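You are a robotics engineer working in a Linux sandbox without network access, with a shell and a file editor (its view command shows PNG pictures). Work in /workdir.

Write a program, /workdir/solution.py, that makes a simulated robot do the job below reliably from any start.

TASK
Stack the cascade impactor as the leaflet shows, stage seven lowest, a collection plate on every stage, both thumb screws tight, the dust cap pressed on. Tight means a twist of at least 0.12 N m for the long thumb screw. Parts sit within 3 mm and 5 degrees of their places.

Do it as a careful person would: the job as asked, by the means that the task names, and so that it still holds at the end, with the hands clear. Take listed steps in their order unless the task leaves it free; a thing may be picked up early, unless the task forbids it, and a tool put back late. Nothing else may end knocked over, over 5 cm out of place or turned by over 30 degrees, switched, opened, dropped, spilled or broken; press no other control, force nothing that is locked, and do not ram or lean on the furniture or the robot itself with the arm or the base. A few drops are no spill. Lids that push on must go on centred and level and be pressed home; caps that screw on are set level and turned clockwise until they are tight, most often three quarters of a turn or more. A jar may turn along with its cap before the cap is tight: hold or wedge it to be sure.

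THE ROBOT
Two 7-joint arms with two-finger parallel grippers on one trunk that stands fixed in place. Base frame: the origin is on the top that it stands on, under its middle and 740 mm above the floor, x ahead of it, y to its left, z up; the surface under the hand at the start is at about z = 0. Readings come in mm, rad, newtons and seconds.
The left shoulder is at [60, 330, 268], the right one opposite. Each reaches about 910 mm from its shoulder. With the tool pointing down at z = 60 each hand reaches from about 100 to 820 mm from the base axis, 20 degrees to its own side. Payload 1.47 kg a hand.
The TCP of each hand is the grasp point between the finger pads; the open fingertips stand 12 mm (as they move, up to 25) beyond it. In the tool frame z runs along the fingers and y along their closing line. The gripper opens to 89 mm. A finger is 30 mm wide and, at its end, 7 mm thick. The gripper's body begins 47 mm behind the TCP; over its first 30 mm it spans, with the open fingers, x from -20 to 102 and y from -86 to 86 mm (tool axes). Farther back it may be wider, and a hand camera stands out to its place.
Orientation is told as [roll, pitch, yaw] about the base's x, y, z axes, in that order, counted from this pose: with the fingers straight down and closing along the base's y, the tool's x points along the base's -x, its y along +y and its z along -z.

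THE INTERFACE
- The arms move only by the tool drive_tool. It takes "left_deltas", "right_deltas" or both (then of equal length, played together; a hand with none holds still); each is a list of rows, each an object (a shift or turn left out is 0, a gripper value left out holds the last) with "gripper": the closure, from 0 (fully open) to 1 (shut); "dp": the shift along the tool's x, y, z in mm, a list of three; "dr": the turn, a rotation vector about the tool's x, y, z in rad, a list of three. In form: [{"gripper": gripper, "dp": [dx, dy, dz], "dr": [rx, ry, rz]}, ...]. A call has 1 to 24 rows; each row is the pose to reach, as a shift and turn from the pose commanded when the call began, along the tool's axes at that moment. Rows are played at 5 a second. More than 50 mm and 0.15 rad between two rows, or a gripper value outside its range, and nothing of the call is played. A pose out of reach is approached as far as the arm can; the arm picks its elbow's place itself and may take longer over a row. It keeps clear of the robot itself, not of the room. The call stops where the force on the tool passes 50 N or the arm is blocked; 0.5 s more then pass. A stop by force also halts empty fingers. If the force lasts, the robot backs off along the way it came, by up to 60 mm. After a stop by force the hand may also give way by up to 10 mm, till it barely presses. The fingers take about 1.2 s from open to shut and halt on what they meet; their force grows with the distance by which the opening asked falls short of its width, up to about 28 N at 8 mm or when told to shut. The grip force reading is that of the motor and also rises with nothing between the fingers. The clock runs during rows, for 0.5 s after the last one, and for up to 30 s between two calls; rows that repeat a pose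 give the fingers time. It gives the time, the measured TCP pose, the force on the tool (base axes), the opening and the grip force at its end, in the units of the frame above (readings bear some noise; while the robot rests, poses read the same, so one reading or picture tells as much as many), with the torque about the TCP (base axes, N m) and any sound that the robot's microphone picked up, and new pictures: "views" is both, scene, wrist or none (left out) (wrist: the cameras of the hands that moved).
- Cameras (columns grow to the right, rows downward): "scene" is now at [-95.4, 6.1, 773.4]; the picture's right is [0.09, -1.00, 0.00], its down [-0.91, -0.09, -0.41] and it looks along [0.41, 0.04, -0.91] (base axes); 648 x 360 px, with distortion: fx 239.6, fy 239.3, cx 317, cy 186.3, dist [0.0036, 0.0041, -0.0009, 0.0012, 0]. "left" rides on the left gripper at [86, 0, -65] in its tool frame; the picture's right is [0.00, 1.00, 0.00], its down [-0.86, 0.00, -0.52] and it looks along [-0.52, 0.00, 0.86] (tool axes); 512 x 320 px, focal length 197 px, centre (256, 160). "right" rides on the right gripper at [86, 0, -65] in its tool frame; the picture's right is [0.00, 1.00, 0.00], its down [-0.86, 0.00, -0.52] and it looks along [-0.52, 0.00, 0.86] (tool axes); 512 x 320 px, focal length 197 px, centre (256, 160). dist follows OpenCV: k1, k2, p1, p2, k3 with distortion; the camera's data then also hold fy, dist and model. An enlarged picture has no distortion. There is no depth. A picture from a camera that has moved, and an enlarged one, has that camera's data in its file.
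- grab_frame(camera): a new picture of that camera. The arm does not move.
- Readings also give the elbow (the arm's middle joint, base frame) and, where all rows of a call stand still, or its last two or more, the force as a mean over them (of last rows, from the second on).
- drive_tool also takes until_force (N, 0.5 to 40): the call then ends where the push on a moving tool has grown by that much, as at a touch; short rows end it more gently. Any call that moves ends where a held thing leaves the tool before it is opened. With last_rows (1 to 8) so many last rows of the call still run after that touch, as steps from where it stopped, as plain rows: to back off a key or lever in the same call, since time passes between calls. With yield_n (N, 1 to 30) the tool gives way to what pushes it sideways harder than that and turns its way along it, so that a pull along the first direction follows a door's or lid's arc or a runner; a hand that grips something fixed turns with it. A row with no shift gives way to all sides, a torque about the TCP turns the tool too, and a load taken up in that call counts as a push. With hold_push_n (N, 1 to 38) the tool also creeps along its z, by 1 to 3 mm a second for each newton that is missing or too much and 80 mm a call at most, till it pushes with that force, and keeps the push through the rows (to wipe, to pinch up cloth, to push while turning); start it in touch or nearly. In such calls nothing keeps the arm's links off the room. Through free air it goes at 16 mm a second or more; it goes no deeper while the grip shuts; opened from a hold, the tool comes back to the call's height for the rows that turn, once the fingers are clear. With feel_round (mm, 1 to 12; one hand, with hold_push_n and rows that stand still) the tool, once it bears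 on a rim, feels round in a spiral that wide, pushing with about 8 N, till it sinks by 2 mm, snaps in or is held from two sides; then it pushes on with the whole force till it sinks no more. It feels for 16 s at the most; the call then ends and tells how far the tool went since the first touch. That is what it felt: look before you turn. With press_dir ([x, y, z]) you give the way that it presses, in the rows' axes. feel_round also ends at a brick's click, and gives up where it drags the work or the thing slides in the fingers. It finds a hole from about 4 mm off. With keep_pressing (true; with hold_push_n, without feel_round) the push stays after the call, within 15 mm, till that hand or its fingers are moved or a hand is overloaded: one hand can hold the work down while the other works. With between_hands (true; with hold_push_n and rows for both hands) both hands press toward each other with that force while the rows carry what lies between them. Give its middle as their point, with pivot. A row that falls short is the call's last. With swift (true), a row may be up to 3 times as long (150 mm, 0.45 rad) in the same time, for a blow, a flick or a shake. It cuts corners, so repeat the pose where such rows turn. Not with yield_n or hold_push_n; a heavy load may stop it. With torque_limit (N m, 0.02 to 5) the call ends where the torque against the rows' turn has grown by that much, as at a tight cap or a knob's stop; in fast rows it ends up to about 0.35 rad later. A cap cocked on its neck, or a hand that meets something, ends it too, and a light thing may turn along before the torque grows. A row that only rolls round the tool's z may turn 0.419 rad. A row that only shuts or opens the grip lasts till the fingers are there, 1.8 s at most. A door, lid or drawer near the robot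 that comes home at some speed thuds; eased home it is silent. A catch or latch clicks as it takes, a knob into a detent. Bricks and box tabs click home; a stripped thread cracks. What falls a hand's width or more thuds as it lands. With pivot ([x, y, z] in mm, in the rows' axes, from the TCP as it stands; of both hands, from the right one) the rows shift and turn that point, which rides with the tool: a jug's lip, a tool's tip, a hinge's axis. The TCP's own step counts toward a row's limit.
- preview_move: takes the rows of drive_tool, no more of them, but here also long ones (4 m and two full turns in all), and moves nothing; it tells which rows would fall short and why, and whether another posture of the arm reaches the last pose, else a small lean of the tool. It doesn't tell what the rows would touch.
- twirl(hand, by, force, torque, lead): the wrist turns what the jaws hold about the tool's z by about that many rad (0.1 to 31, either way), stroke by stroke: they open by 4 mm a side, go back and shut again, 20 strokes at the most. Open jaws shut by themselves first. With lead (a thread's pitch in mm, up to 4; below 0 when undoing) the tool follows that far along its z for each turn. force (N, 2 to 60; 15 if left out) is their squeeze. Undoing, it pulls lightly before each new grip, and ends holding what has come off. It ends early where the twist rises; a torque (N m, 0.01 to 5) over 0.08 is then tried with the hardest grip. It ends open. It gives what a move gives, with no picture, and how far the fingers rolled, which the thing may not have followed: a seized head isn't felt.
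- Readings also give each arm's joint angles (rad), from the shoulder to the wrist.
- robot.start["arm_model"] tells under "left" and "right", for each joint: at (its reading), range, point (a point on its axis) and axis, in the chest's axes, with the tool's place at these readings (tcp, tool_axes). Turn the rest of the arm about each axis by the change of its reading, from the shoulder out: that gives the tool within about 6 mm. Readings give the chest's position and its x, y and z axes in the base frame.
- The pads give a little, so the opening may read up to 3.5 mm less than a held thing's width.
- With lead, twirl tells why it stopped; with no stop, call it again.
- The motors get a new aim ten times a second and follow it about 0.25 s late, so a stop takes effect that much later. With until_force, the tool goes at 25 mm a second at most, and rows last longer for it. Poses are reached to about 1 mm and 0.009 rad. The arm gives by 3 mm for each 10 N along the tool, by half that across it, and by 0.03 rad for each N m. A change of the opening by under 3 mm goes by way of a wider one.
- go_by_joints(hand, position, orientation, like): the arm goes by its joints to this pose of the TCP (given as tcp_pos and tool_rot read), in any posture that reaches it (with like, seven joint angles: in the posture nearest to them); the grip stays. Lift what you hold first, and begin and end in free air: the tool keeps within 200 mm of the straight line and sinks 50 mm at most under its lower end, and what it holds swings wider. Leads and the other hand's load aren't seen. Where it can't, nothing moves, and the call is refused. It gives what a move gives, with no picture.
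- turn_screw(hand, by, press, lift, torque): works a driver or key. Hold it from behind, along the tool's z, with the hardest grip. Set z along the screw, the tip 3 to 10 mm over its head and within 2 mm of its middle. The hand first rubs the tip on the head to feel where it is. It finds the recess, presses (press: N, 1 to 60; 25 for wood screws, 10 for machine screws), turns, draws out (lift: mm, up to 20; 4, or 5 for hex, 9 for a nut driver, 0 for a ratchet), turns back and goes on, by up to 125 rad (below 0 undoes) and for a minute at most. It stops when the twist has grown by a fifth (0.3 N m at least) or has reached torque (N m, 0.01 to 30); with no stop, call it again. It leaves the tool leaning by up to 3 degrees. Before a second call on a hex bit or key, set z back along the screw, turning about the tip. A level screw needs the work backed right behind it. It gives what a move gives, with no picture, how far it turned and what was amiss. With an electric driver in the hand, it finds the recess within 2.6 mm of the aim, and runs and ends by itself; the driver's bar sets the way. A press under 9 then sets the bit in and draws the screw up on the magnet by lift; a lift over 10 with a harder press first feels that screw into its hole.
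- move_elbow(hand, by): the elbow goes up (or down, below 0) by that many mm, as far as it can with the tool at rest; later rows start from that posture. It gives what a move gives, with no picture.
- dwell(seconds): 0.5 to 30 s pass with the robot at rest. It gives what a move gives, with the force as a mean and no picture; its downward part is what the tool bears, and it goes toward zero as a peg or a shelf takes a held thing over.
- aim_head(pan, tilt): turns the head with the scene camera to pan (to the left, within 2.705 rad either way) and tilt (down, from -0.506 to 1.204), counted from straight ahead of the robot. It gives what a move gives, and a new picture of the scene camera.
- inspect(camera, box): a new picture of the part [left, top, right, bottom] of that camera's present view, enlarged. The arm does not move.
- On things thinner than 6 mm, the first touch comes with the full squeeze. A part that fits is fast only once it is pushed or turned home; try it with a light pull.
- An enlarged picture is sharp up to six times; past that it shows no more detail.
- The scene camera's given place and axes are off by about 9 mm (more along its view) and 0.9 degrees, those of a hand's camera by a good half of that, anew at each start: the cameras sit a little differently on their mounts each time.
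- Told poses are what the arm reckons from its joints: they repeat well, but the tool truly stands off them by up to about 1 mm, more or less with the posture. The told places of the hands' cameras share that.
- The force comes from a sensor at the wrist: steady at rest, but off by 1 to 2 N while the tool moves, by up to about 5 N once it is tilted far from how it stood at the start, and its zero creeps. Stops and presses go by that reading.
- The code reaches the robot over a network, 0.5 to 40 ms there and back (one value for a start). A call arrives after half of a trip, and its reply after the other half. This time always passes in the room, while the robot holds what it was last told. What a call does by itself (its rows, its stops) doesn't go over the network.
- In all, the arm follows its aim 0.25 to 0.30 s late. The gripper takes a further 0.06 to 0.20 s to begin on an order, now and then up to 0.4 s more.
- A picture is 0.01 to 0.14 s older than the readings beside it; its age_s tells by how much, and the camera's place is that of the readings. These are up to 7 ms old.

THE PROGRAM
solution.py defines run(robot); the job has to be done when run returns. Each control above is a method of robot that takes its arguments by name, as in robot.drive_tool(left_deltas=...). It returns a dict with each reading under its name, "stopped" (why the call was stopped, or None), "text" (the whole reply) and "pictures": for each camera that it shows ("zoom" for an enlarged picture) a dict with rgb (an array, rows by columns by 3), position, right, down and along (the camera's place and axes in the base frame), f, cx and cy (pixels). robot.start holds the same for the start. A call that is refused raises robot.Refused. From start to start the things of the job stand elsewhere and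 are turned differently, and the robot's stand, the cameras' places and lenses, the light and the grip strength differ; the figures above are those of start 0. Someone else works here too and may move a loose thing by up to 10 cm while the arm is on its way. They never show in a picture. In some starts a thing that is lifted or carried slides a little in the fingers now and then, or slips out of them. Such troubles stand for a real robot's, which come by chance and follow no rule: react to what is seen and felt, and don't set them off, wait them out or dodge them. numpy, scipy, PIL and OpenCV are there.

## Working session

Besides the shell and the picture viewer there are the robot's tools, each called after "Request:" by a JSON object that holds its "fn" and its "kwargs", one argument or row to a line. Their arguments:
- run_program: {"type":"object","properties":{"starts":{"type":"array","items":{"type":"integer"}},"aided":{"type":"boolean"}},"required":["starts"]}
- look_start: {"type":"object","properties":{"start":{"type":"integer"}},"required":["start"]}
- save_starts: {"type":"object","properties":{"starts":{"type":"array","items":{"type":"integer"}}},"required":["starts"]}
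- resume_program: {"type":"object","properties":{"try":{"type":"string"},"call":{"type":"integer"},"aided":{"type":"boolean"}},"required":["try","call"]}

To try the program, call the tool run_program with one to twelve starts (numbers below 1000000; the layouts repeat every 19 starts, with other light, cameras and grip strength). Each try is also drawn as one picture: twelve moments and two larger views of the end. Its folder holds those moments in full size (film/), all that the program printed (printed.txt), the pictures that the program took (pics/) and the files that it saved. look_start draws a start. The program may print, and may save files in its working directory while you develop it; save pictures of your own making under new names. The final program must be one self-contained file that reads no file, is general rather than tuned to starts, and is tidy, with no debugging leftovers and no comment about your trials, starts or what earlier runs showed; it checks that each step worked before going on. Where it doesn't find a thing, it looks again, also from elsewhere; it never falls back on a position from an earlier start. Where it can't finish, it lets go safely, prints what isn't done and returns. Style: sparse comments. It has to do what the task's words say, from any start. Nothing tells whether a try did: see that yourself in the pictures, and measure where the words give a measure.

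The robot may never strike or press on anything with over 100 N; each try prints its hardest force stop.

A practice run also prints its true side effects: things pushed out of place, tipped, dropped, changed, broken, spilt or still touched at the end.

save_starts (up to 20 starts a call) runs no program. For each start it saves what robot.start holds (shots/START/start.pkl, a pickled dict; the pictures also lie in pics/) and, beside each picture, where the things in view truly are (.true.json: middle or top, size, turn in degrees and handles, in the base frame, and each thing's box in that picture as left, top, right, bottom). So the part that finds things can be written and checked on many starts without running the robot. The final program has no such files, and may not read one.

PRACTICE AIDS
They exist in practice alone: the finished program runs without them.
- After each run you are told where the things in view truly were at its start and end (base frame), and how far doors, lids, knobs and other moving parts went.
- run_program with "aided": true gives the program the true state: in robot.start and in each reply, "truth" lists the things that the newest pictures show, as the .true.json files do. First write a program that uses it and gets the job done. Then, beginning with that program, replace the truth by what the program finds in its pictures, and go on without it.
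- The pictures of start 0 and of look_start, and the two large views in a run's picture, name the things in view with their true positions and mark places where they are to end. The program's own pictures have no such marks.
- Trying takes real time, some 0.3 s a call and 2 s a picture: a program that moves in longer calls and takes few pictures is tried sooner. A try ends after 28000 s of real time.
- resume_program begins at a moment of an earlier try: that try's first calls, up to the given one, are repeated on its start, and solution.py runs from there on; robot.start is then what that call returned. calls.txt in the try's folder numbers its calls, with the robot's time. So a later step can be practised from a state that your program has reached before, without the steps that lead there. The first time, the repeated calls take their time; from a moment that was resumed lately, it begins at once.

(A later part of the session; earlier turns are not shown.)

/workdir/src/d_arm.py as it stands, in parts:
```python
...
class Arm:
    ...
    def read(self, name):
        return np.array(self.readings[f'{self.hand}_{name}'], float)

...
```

View /workdir/start0/pics/000_scene.png

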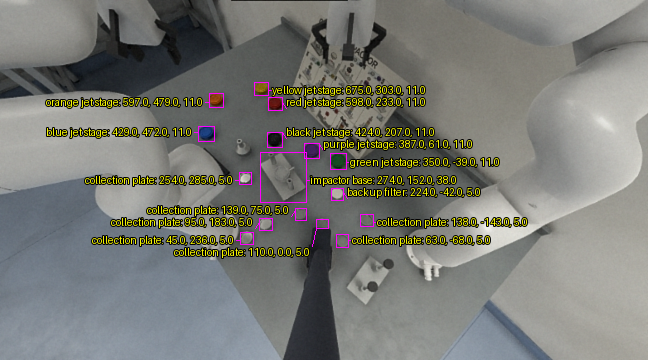

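```bash
cd /workdir && ls start0 start0/pics shots/0 shots/0/pics runs/007_start15 runs/009_start38; python3 - <<'E'
import json,pickle
print(open('shots/0/pics/000_scene.true.json').read()[:3000])
s=pickle.load(open('shots/0/start.pkl','rb'))
print(s.keys())
E
cat t2.py | head -80
```

```text
runs/007_start15:
calls.txt
film
film.png
log.pkl
pics
printed.txt
solution.py

runs/009_start38:
calls.txt
film
film.png
log.pkl
pics
printed.txt
solution.py

shots/0:
pics
start.pkl

shots/0/pics:
000_left.json
000_left.png
000_left.true.json
000_right.json
000_right.png
000_right.true.json
000_scene.json
000_scene.png
000_scene.true.json

start0:
pics

start0/pics:
000_left.json
000_left.png
000_right.json
000_right.png
000_scene.json
000_scene.png
{"time_s": 0.0, "things": [{"name": "impactor base", "centre": [274.0, 152.0, 38.0], "size": [170.0, 95.0, 75.0], "yaw": -141.0, "tilt": 0, "foot_top_z": [0.0, 75.0], "box": [260, 152, 306, 202]}, {"name": "backup filter", "centre": [224.0, -42.0, 5.0], "size": [39.0, 39.0, 10.0], "yaw": 58.0, "tilt": 0, "foot_top_z": [0.0, 10.0], "box": [331, 188, 343, 200]}, {"name": "black jet stage", "centre": [424.0, 207.0, 11.0], "size": [56.0, 56.0, 22.0], "yaw": 10.0, "tilt": 0, "foot_top_z": [0.0, 22.0], "box": [267, 132, 282, 147]}, {"name": "collection plate", "centre": [45.0, 236.0, 5.0], "size": [39.0, 39.0, 10.0], "yaw": 32.0, "tilt": 0, "foot_top_z": [0.0, 10.0], "box": [240, 232, 253, 244]}, {"name": "purple jet stage", "centre": [387.0, 61.0, 11.0], "size": [56.0, 56.0, 22.0], "yaw": -44.0, "tilt": 0, "foot_top_z": [0.0, 22.0], "box": [304, 143, 319, 158]}, {"name": "collection plate", "centre": [138.0, -143.0, 5.0], "size": [39.0, 39.0, 10.0], "yaw": 95.0, "tilt": 0, "foot_top_z": [0.0, 10.0], "box": [360, 214, 373, 226]}, {"name":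 "blue jet stage", "centre": [429.0, 472.0, 11.0], "size": [56.0, 56.0, 22.0], "yaw": 144.0, "tilt": 0, "foot_top_z": [0.0, 22.0], "box": [198, 126, 214, 141]}, {"name": "collection plate", "centre": [254.0, 285.0, 5.0], "size": [39.0, 39.0, 10.0], "yaw": 144.0, "tilt": 0, "foot_top_z": [0.0, 10.0], "box": [239, 172, 251, 184]}, {"name": "green jet stage", "centre": [350.0, -39.0, 11.0], "size": [56.0, 56.0, 22.0], "yaw": -2.0, "tilt": 0, "foot_top_z": [0.0, 22.0], "box": [330, 153, 346, 169]}, {"name": "collection plate", "centre": [110.0, 0.0, 5.0], "size": [39.0, 39.0, 10.0], "yaw": -145.0, "tilt": 0, "foot_top_z": [0.0, 10.0], "box": [316, 219, 328, 228]}, {"name": "yellow jet stage", "centre": [675.0, 303.0, 11.0], "size": [56.0, 56.0, 22.0], "yaw": 86.0, "tilt": 0, "foot_top_z": [0.0, 22.0], "box": [254, 82, 268, 95]}, {"name": "collection plate", "centre": [95.0, 183.0, 5.0], "size": [39.0, 39.0, 10.0], "yaw": -157.0, "tilt": 0, "foot_top_z": [0.0, 10.0], "box": [259, 218, 272, 230]}, {"name": "orange jet stage", "centre": [597.0, 479.0, 11.0], "size": [56.0, 56.0, 22.0], "yaw": 103.0, "tilt": 0, "foot_top_z": [0.0, 22.0], "box": [209, 93, 223, 107]}, {"name": "collection plate", "centre": [63.0, -68.0, 5.0], "size": [39.0, 39.0, 10.0], "yaw": -26.0, "tilt": 0, "foot_top_z": [0.0, 10.0], "box": [336, 234, 348, 247]}, {"name": "red jet stage", "centre": [598.0, 233.0, 11.0], "size": [56.0, 56.0, 22.0], "yaw": -133.0, "tilt": 0, "foot_top_z": [0.0, 22.0], "box": [268, 97, 282, 110]}, {"name": "collection plate", "centre": [139.0, 75.0, 5.0], "size": [39.0, 39.0, 10.0], "yaw": -140.0, "tilt": 0, "foot_top_z": [0.0, 10.0], "box": [295, 208, 306, 220]}]}
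dict_keys(['stopped', 'text', 'time', 'left_tcp_pos', 'left_tool_rot', 'left_force', 'left_moment', 'left_grip_width', 'left_finger_force', 'left_joint angles', 'left_elbow', 'right_tcp_pos', 'right_tool_rot', 'right_force', 'right_moment', 'right_grip_width', 'right_finger_force', 'right_joint angles', 'right_elbow', 'chest position', 'chest axes', 'head pan, tilt', 'pictures', 'arm_model'])
import pickle,numpy as np,cv2
from scipy.optimize import least_squares
from scipy.spatial.transform import Rotation as Ro
from scipy import ndimage as ni
np.set_printoptions(precision=2,suppress=True,linewidth=150)
log=pickle.load(open('runs/007_start15/log.pkl','rb'))
D={}
for t,r in log:
    if 'zoom' in r.get('pictures',{}): D.setdefault(t,[]).append(r['pictures']['zoom'])
def cam(p,m):
    M=np.stack([p['right'],p['down'],p['along']],1)
    return p['position']+M@m[:3],M@Ro.from_rotvec(m[3:6]*1e-3).as_matrix()
def proj(p,m,P):
    c,M=cam(p,m);d=(P-c)@M
    return d[...,:2]/d[...,2:]*p['f']*(1+m[6]*1e-3)+[p['cx']-.5,p['cy']-.5]
def back(p,m,uv,z):
    c,M=cam(p,m);d=np.c_[(uv-[p['cx']-.5,p['cy']-.5])/p['f']/(1+m[6]*1e-3),np.ones(len(uv))]@M.T
    return c+d*((z-c[2])/d[:,2])[:,None]
def dots(p):
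    g=p['rgb'][...,0].astype(float);y=(g-p['rgb'][...,2])>60
    h=ni.binary_fill_holes(y)&~y;l,n=ni.label(h)
    a=ni.sum(h,l,range(1,n+1));uv=np.array(ni.center_of_mass(h,l,range(1,n+1)))[:,::-1]
    uv=uv[a>15];W=back(p,np.zeros(7),uv,17)
    c=np.median(W,0)
    for r in(19,17,16):k=np.linalg.norm(W-c,axis=1)<r;c=W[k].mean(0)
    return uv[k],W[k]-c
if __name__=='__main__':
    V=D['stage'];O=[dots(p) for p in V];print([len(o[0]) for o in O])
    ref=O[0][1];n=len(ref)
    I=[np.argmin(np.linalg.norm(o[1][:,None]-ref,axis=2),1) for o in O]
    for fw in(100,.01):
        def res(x):
            P=np.c_[x[8:].reshape(-1,2),np.full(n,x[7])]
            return np.r_[np.concatenate([(proj(p,x,P[i])-o[0]).ravel() for p,o,i in zip(V,O,I)]),x[:3]/3,x[3:6]/5,x[6]*fw]
        s=least_squares(res,np.r_[np.zeros(7),17,(ref[:,:2]+[287,402]).ravel()],loss='soft_l1')
        x=s.x;print(x[:8],x[8:].reshape(-1,2).mean(0),np.median(np.abs(s.fun)))
        c=x[8:].reshape(-1,2).mean(0)
        print(np.array([back(p,x,o[0],x[7]).mean(0)[:2]-c for p,o in zip(V,O)]).T)
        if fw==100:
            np.save('tmp/m15.npy',x[:8])
            print(np.array([back(p,x,dots(p)[0],x[7]).mean(0)[:2]-c for p in D['fine']]).T)
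```

```bash
cd /workdir && python3 - <<'E'
import pickle,numpy as np,glob
log=pickle.load(open('runs/007_start15/log.pkl','rb'))
seen=set()
for t,r in log:
    if 'zoom' in r.get('pictures',{}):
        p=r['pictures']['zoom']
        if t not in seen: print(t,p['rgb'].shape,p['f'],p['cx'],p['cy'],list(p.keys()),list(r.keys())[:8], r['text'][:200])
        seen.add(t)
log=pickle.load(open('runs/009_start38/log.pkl','rb'))
for e in log[1:4]:
    for k,p in e[1].items(): print(e[0],k,p['rgb'].shape,p['f'],p['cx'],p['cy'])
for f in sorted(glob.glob('shots/*/start.pkl')):
    s=pickle.load(open(f,'rb'))
    print(f,[(k,p['rgb'].shape[:2],round(p['f']),p['cx'],p['cy'],'dist' in p) for k,p in s['pictures'].items()])
E
grep inspect runs/007_start15/calls.txt | head -3; grep inspect runs/009_start38/calls.txt | head -3; cat runs/009_start38/solution.py | tail -40
```

```text
stage (320, 512, 3) 941.7 256.0 286.6 ['position', 'right', 'down', 'along', 'f', 'cx', 'cy', 'age_s', 'rgb'] ['stopped', 'text', '4.78 times; it has an f, cx and cy of its own', 'truth', 'pictures', 'state', 'P'] 4.78 times; it has an f, cx and cy of its own
fine (320, 512, 3) 725.2 257.8 154.5 ['position', 'right', 'down', 'along', 'f', 'cx', 'cy', 'age_s', 'rgb'] ['stopped', 'text', '3.68 times; it has an f, cx and cy of its own', 'truth', 'pictures', 'state', 'P'] 3.68 times; it has an f, cx and cy of its own
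cone (320, 512, 3) 624.7 257.6 155.2 ['position', 'right', 'down', 'along', 'f', 'cx', 'cy', 'age_s', 'rgb'] ['stopped', 'text', '3.17 times; it has an f, cx and cy of its own', 'truth', 'pictures', 'state', 'P'] 3.17 times; it has an f, cx and cy of its own
yoke (320, 512, 3) 399.3 258.0 186.3 ['position', 'right', 'down', 'along', 'f', 'cx', 'cy', 'age_s', 'rgb'] ['stopped', 'text', '2.02 times; it has an f, cx and cy of its own', 'truth', 'pictures', 'state', 'P'] 2.02 times; it has an f, cx and cy of its own
seat (320, 512, 3) 733.7 257.9 160.0 ['position', 'right', 'down', 'along', 'f', 'cx', 'cy', 'age_s', 'rgb'] ['stopped', 'text', '3.72 times; it has an f, cx and cy of its own', 'truth', 'pictures', 'state', 'P'] 3.72 times; it has an f, cx and cy of its own
base (320, 512, 3) 403.8 256.0 203.0 ['position', 'right', 'down', 'along', 'f', 'cx', 'cy', 'age_s', 'rgb'] ['stopped', 'text', '2.05 times; it has an f, cx and cy of its own', 'truth', 'pictures', 'state', 'P'] 2.05 times; it has an f, cx and cy of its own
cap (320, 512, 3) 1346.0 -150.2 -290.6 ['position', 'right', 'down', 'along', 'f', 'cx', 'cy', 'age_s', 'rgb'] ['stopped', 'text', '6.83 times; it has an f, cx and cy of its own', 'truth', 'pictures', 'state', 'P'] 6.83 times; it has an f, cx and cy of its own
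plate (320, 512, 3) 901.3 256.0 86.9 ['position', 'right', 'down', 'along', 'f', 'cx', 'cy', 'age_s', 'rgb'] ['stopped', 'text', '4.57 times; it has an f, cx and cy of its own', 'truth', 'pictures', 'state', 'P'] 4.57 times; it has an f, cx and cy of its own
knob (320, 512, 3) 1087.8 258.8 93.8 ['position', 'right', 'down', 'along', 'f', 'cx', 'cy', 'age_s', 'rgb'] ['stopped', 'text', '5.52 times; it has an f, cx and cy of its own', 'truth', 'pictures', 'state', 'P'] 5.52 times; it has an f, cx and cy of its own
scene scene (360, 648, 3) 233.8 317.0 186.3
tile zoom (359, 648, 3) 698.9 807.7 495.5
tile zoom (359, 648, 3) 699.4 808.5 198.2
shots/0/start.pkl [('scene', (360, 648), 240, 317.0, 186.3, True), ('right', (320, 512), 197, 256.0, 160.0, False), ('left', (320, 512), 197, 256.0, 160.0, False)]
shots/1/start.pkl [('scene', (360, 648), 290, 317.0, 186.3, True), ('right', (320, 512), 197, 256.0, 160.0, False), ('left', (320, 512), 197, 256.0, 160.0, False)]
shots/10/start.pkl [('scene', (360, 648), 242, 317.0, 186.3, True), ('right', (320, 512), 197, 256.0, 160.0, False), ('left', (320, 512), 197, 256.0, 160.0, False)]
shots/1008/start.pkl [('scene', (360, 648), 274, 317.0, 186.3, True), ('right', (320, 512), 197, 256.0, 160.0, False), ('left', (320, 512), 197, 256.0, 160.0, False)]
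shots/11/start.pkl [('scene', (360, 648), 242, 317.0, 186.3, True), ('right', (320, 512), 197, 256.0, 160.0, False), ('left', (320, 512), 197, 256.0, 160.0, False)]
shots/12/start.pkl [('scene', (360, 648), 227, 317.0, 186.3, True), ('right', (320, 512), 197, 256.0, 160.0, False), ('left', (320, 512), 197, 256.0, 160.0, False)]
shots/13/start.pkl [('scene', (360, 648), 257, 317.0, 186.3, True), ('right', (320, 512), 197, 256.0, 160.0, False), ('left', (320, 512), 197, 256.0, 160.0, False)]
shots/14/start.pkl [('scene', (360, 648), 257, 317.0, 186.3, True), ('right', (320, 512), 197, 256.0, 160.0, False), ('left', (320, 512), 197, 256.0, 160.0, False)]
shots/15/start.pkl [('scene', (360, 648), 298, 317.0, 186.3, True), ('right', (320, 512), 197, 256.0, 160.0, False), ('left', (320, 512), 197, 256.0, 160.0, False)]
shots/16/start.pkl [('scene', (360, 648), 272, 317.0, 186.3, True), ('right', (320, 512), 197, 256.0, 160.0, False), ('left', (320, 512), 197, 256.0, 160.0, False)]
shots/17/start.pkl [('scene', (360, 648), 247, 317.0, 186.3, True), ('right', (320, 512), 197, 256.0, 160.0, False), ('left', (320, 512), 197, 256.0, 160.0, False)]
shots/18/start.pkl [('scene', (360, 648), 245, 317.0, 186.3, True), ('right', (320, 512), 197, 256.0, 160.0, False), ('left', (320, 512), 197, 256.0, 160.0, False)]
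shots/19/start.pkl [('scene', (360, 648), 230, 317.0, 186.3, True), ('right', (320, 512), 197, 256.0, 160.0, False), ('left', (320, 512), 197, 256.0, 160.0, False)]
shots/2/start.pkl [('scene', (360, 648), 261, 317.0, 186.3, True), ('right', (320, 512), 197, 256.0, 160.0, False), ('left', (320, 512), 197, 256.0, 160.0, False)]
shots/27/start.pkl [('scene', (360, 648), 273, 317.0, 186.3, True), ('right', (320, 512), 197, 256.0, 160.0, False), ('left', (320, 512), 197, 256.0, 160.0, False)]
shots/3/start.pkl [('scene', (360, 648), 312, 317.0, 186.3, True), ('right', (320, 512), 197, 256.0, 160.0, False), ('left', (320, 512), 197, 256.0, 160.0, False)]
shots/4/start.pkl [('scene', (360, 648), 271, 317.0, 186.3, True), ('right', (320, 512), 197, 256.0, 160.0, False), ('left', (320, 512), 197, 256.0, 160.0, False)]
shots/5/start.pkl [('scene', (360, 648), 255, 317.0, 186.3, True), ('right', (320, 512), 197, 256.0, 160.0, False), ('left', (320, 512), 197, 256.0, 160.0, False)]
shots/50011/start.pkl [('scene', (360, 648), 294, 317.0, 186.3, True), ('right', (320, 512), 197, 256.0, 160.0, False), ('left', (320, 512), 197, 256.0, 160.0, False)]
shots/6/start.pkl [('scene', (360, 648), 299, 317.0, 186.3, True), ('right', (320, 512), 197, 256.0, 160.0, False), ('left', (320, 512), 197, 256.0, 160.0, False)]
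shots/7/start.pkl [('scene', (360, 648), 268, 317.0, 186.3, True), ('right', (320, 512), 197, 256.0, 160.0, False), ('left', (320, 512), 197, 256.0, 160.0, False)]
shots/8/start.pkl [('scene', (360, 648), 232, 317.0, 186.3, True), ('right', (320, 512), 197, 256.0, 160.0, False), ('left', (320, 512), 197, 256.0, 160.0, False)]
shots/9/start.pkl [('scene', (360, 648), 290, 317.0, 186.3, True), ('right', (320, 512), 197, 256.0, 160.0, False), ('left', (320, 512), 197, 256.0, 160.0, False)]
4 10.7 s inspect
6 13.3 s inspect
8 15.8 s inspect
6 11.4 s inspect
7 11.4 s inspect
8 11.4 s inspect
            share = (self.pose[0] - origin) @ shift / max(shift @ shift, 1e-6)
            self.aim = origin + shift * share, frame @ spin(twist * share)
        return reply

    def move(self, tcp, axes=None, step=30, **options):
        """A straight move of the tool; tells whether it got there."""
        axes = self.aim[1] if axes is None else axes
        while True:
            rows = self.rows(tcp, axes, step)
            reply = self.drive(rows[:24], **options)
            if reply['stopped'] or 'out of reach' in reply['text']:
                return False
            if len(rows) <= 24:
                return True

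    def shift(self, by, **options):
        return self.move(self.aim[0] + by, **options)

    def grip(self, opening):
        self.opening = opening
        self.drive([{'gripper': float(np.clip(1 - opening / FULL_OPENING, 0, 1))}])
        return float(self.read('grip_width'))
import pickle
def run(robot):
    rd=dict(robot.start); log=[]
    def keep(tag,r): log.append((tag,r['pictures'],r.get('truth'),{k:v for k,v in rd.items() if k not in('pictures','truth')}))
    keep('start',robot.start)
    arms=[Arm(robot,h,rd) for h in SIDE]
    for a in arms:
        tcp,axes=a.pose; az=bearing(tcp-shoulder(a.hand))
        q=np.array([az,-.45,0,1.3,0,2.29,0])*joint_signs(a.hand)
        mid=np.array([az,-.6,0,1.9,0,1.84,0])*joint_signs(a.hand);mid[6]=a.joints[6]
        a.jump(mid);a.jump(q)
    keep('scene',a.call('aim_head',pan=0,tilt=1.2))
    for i in range(3):
        for j in range(3):
            keep('tile',a.call('inspect',camera='scene',box=[46+i*170,20+j*100,46+i*170+216,20+j*100+120]))
    for h in SIDE: keep(h,a.call('grab_frame',camera=h))
    for p in (2.2,-2.2): keep('scene',a.call('aim_head',pan=p,tilt=1.2))
    pickle.dump(log,open('log.pkl','wb'))
```

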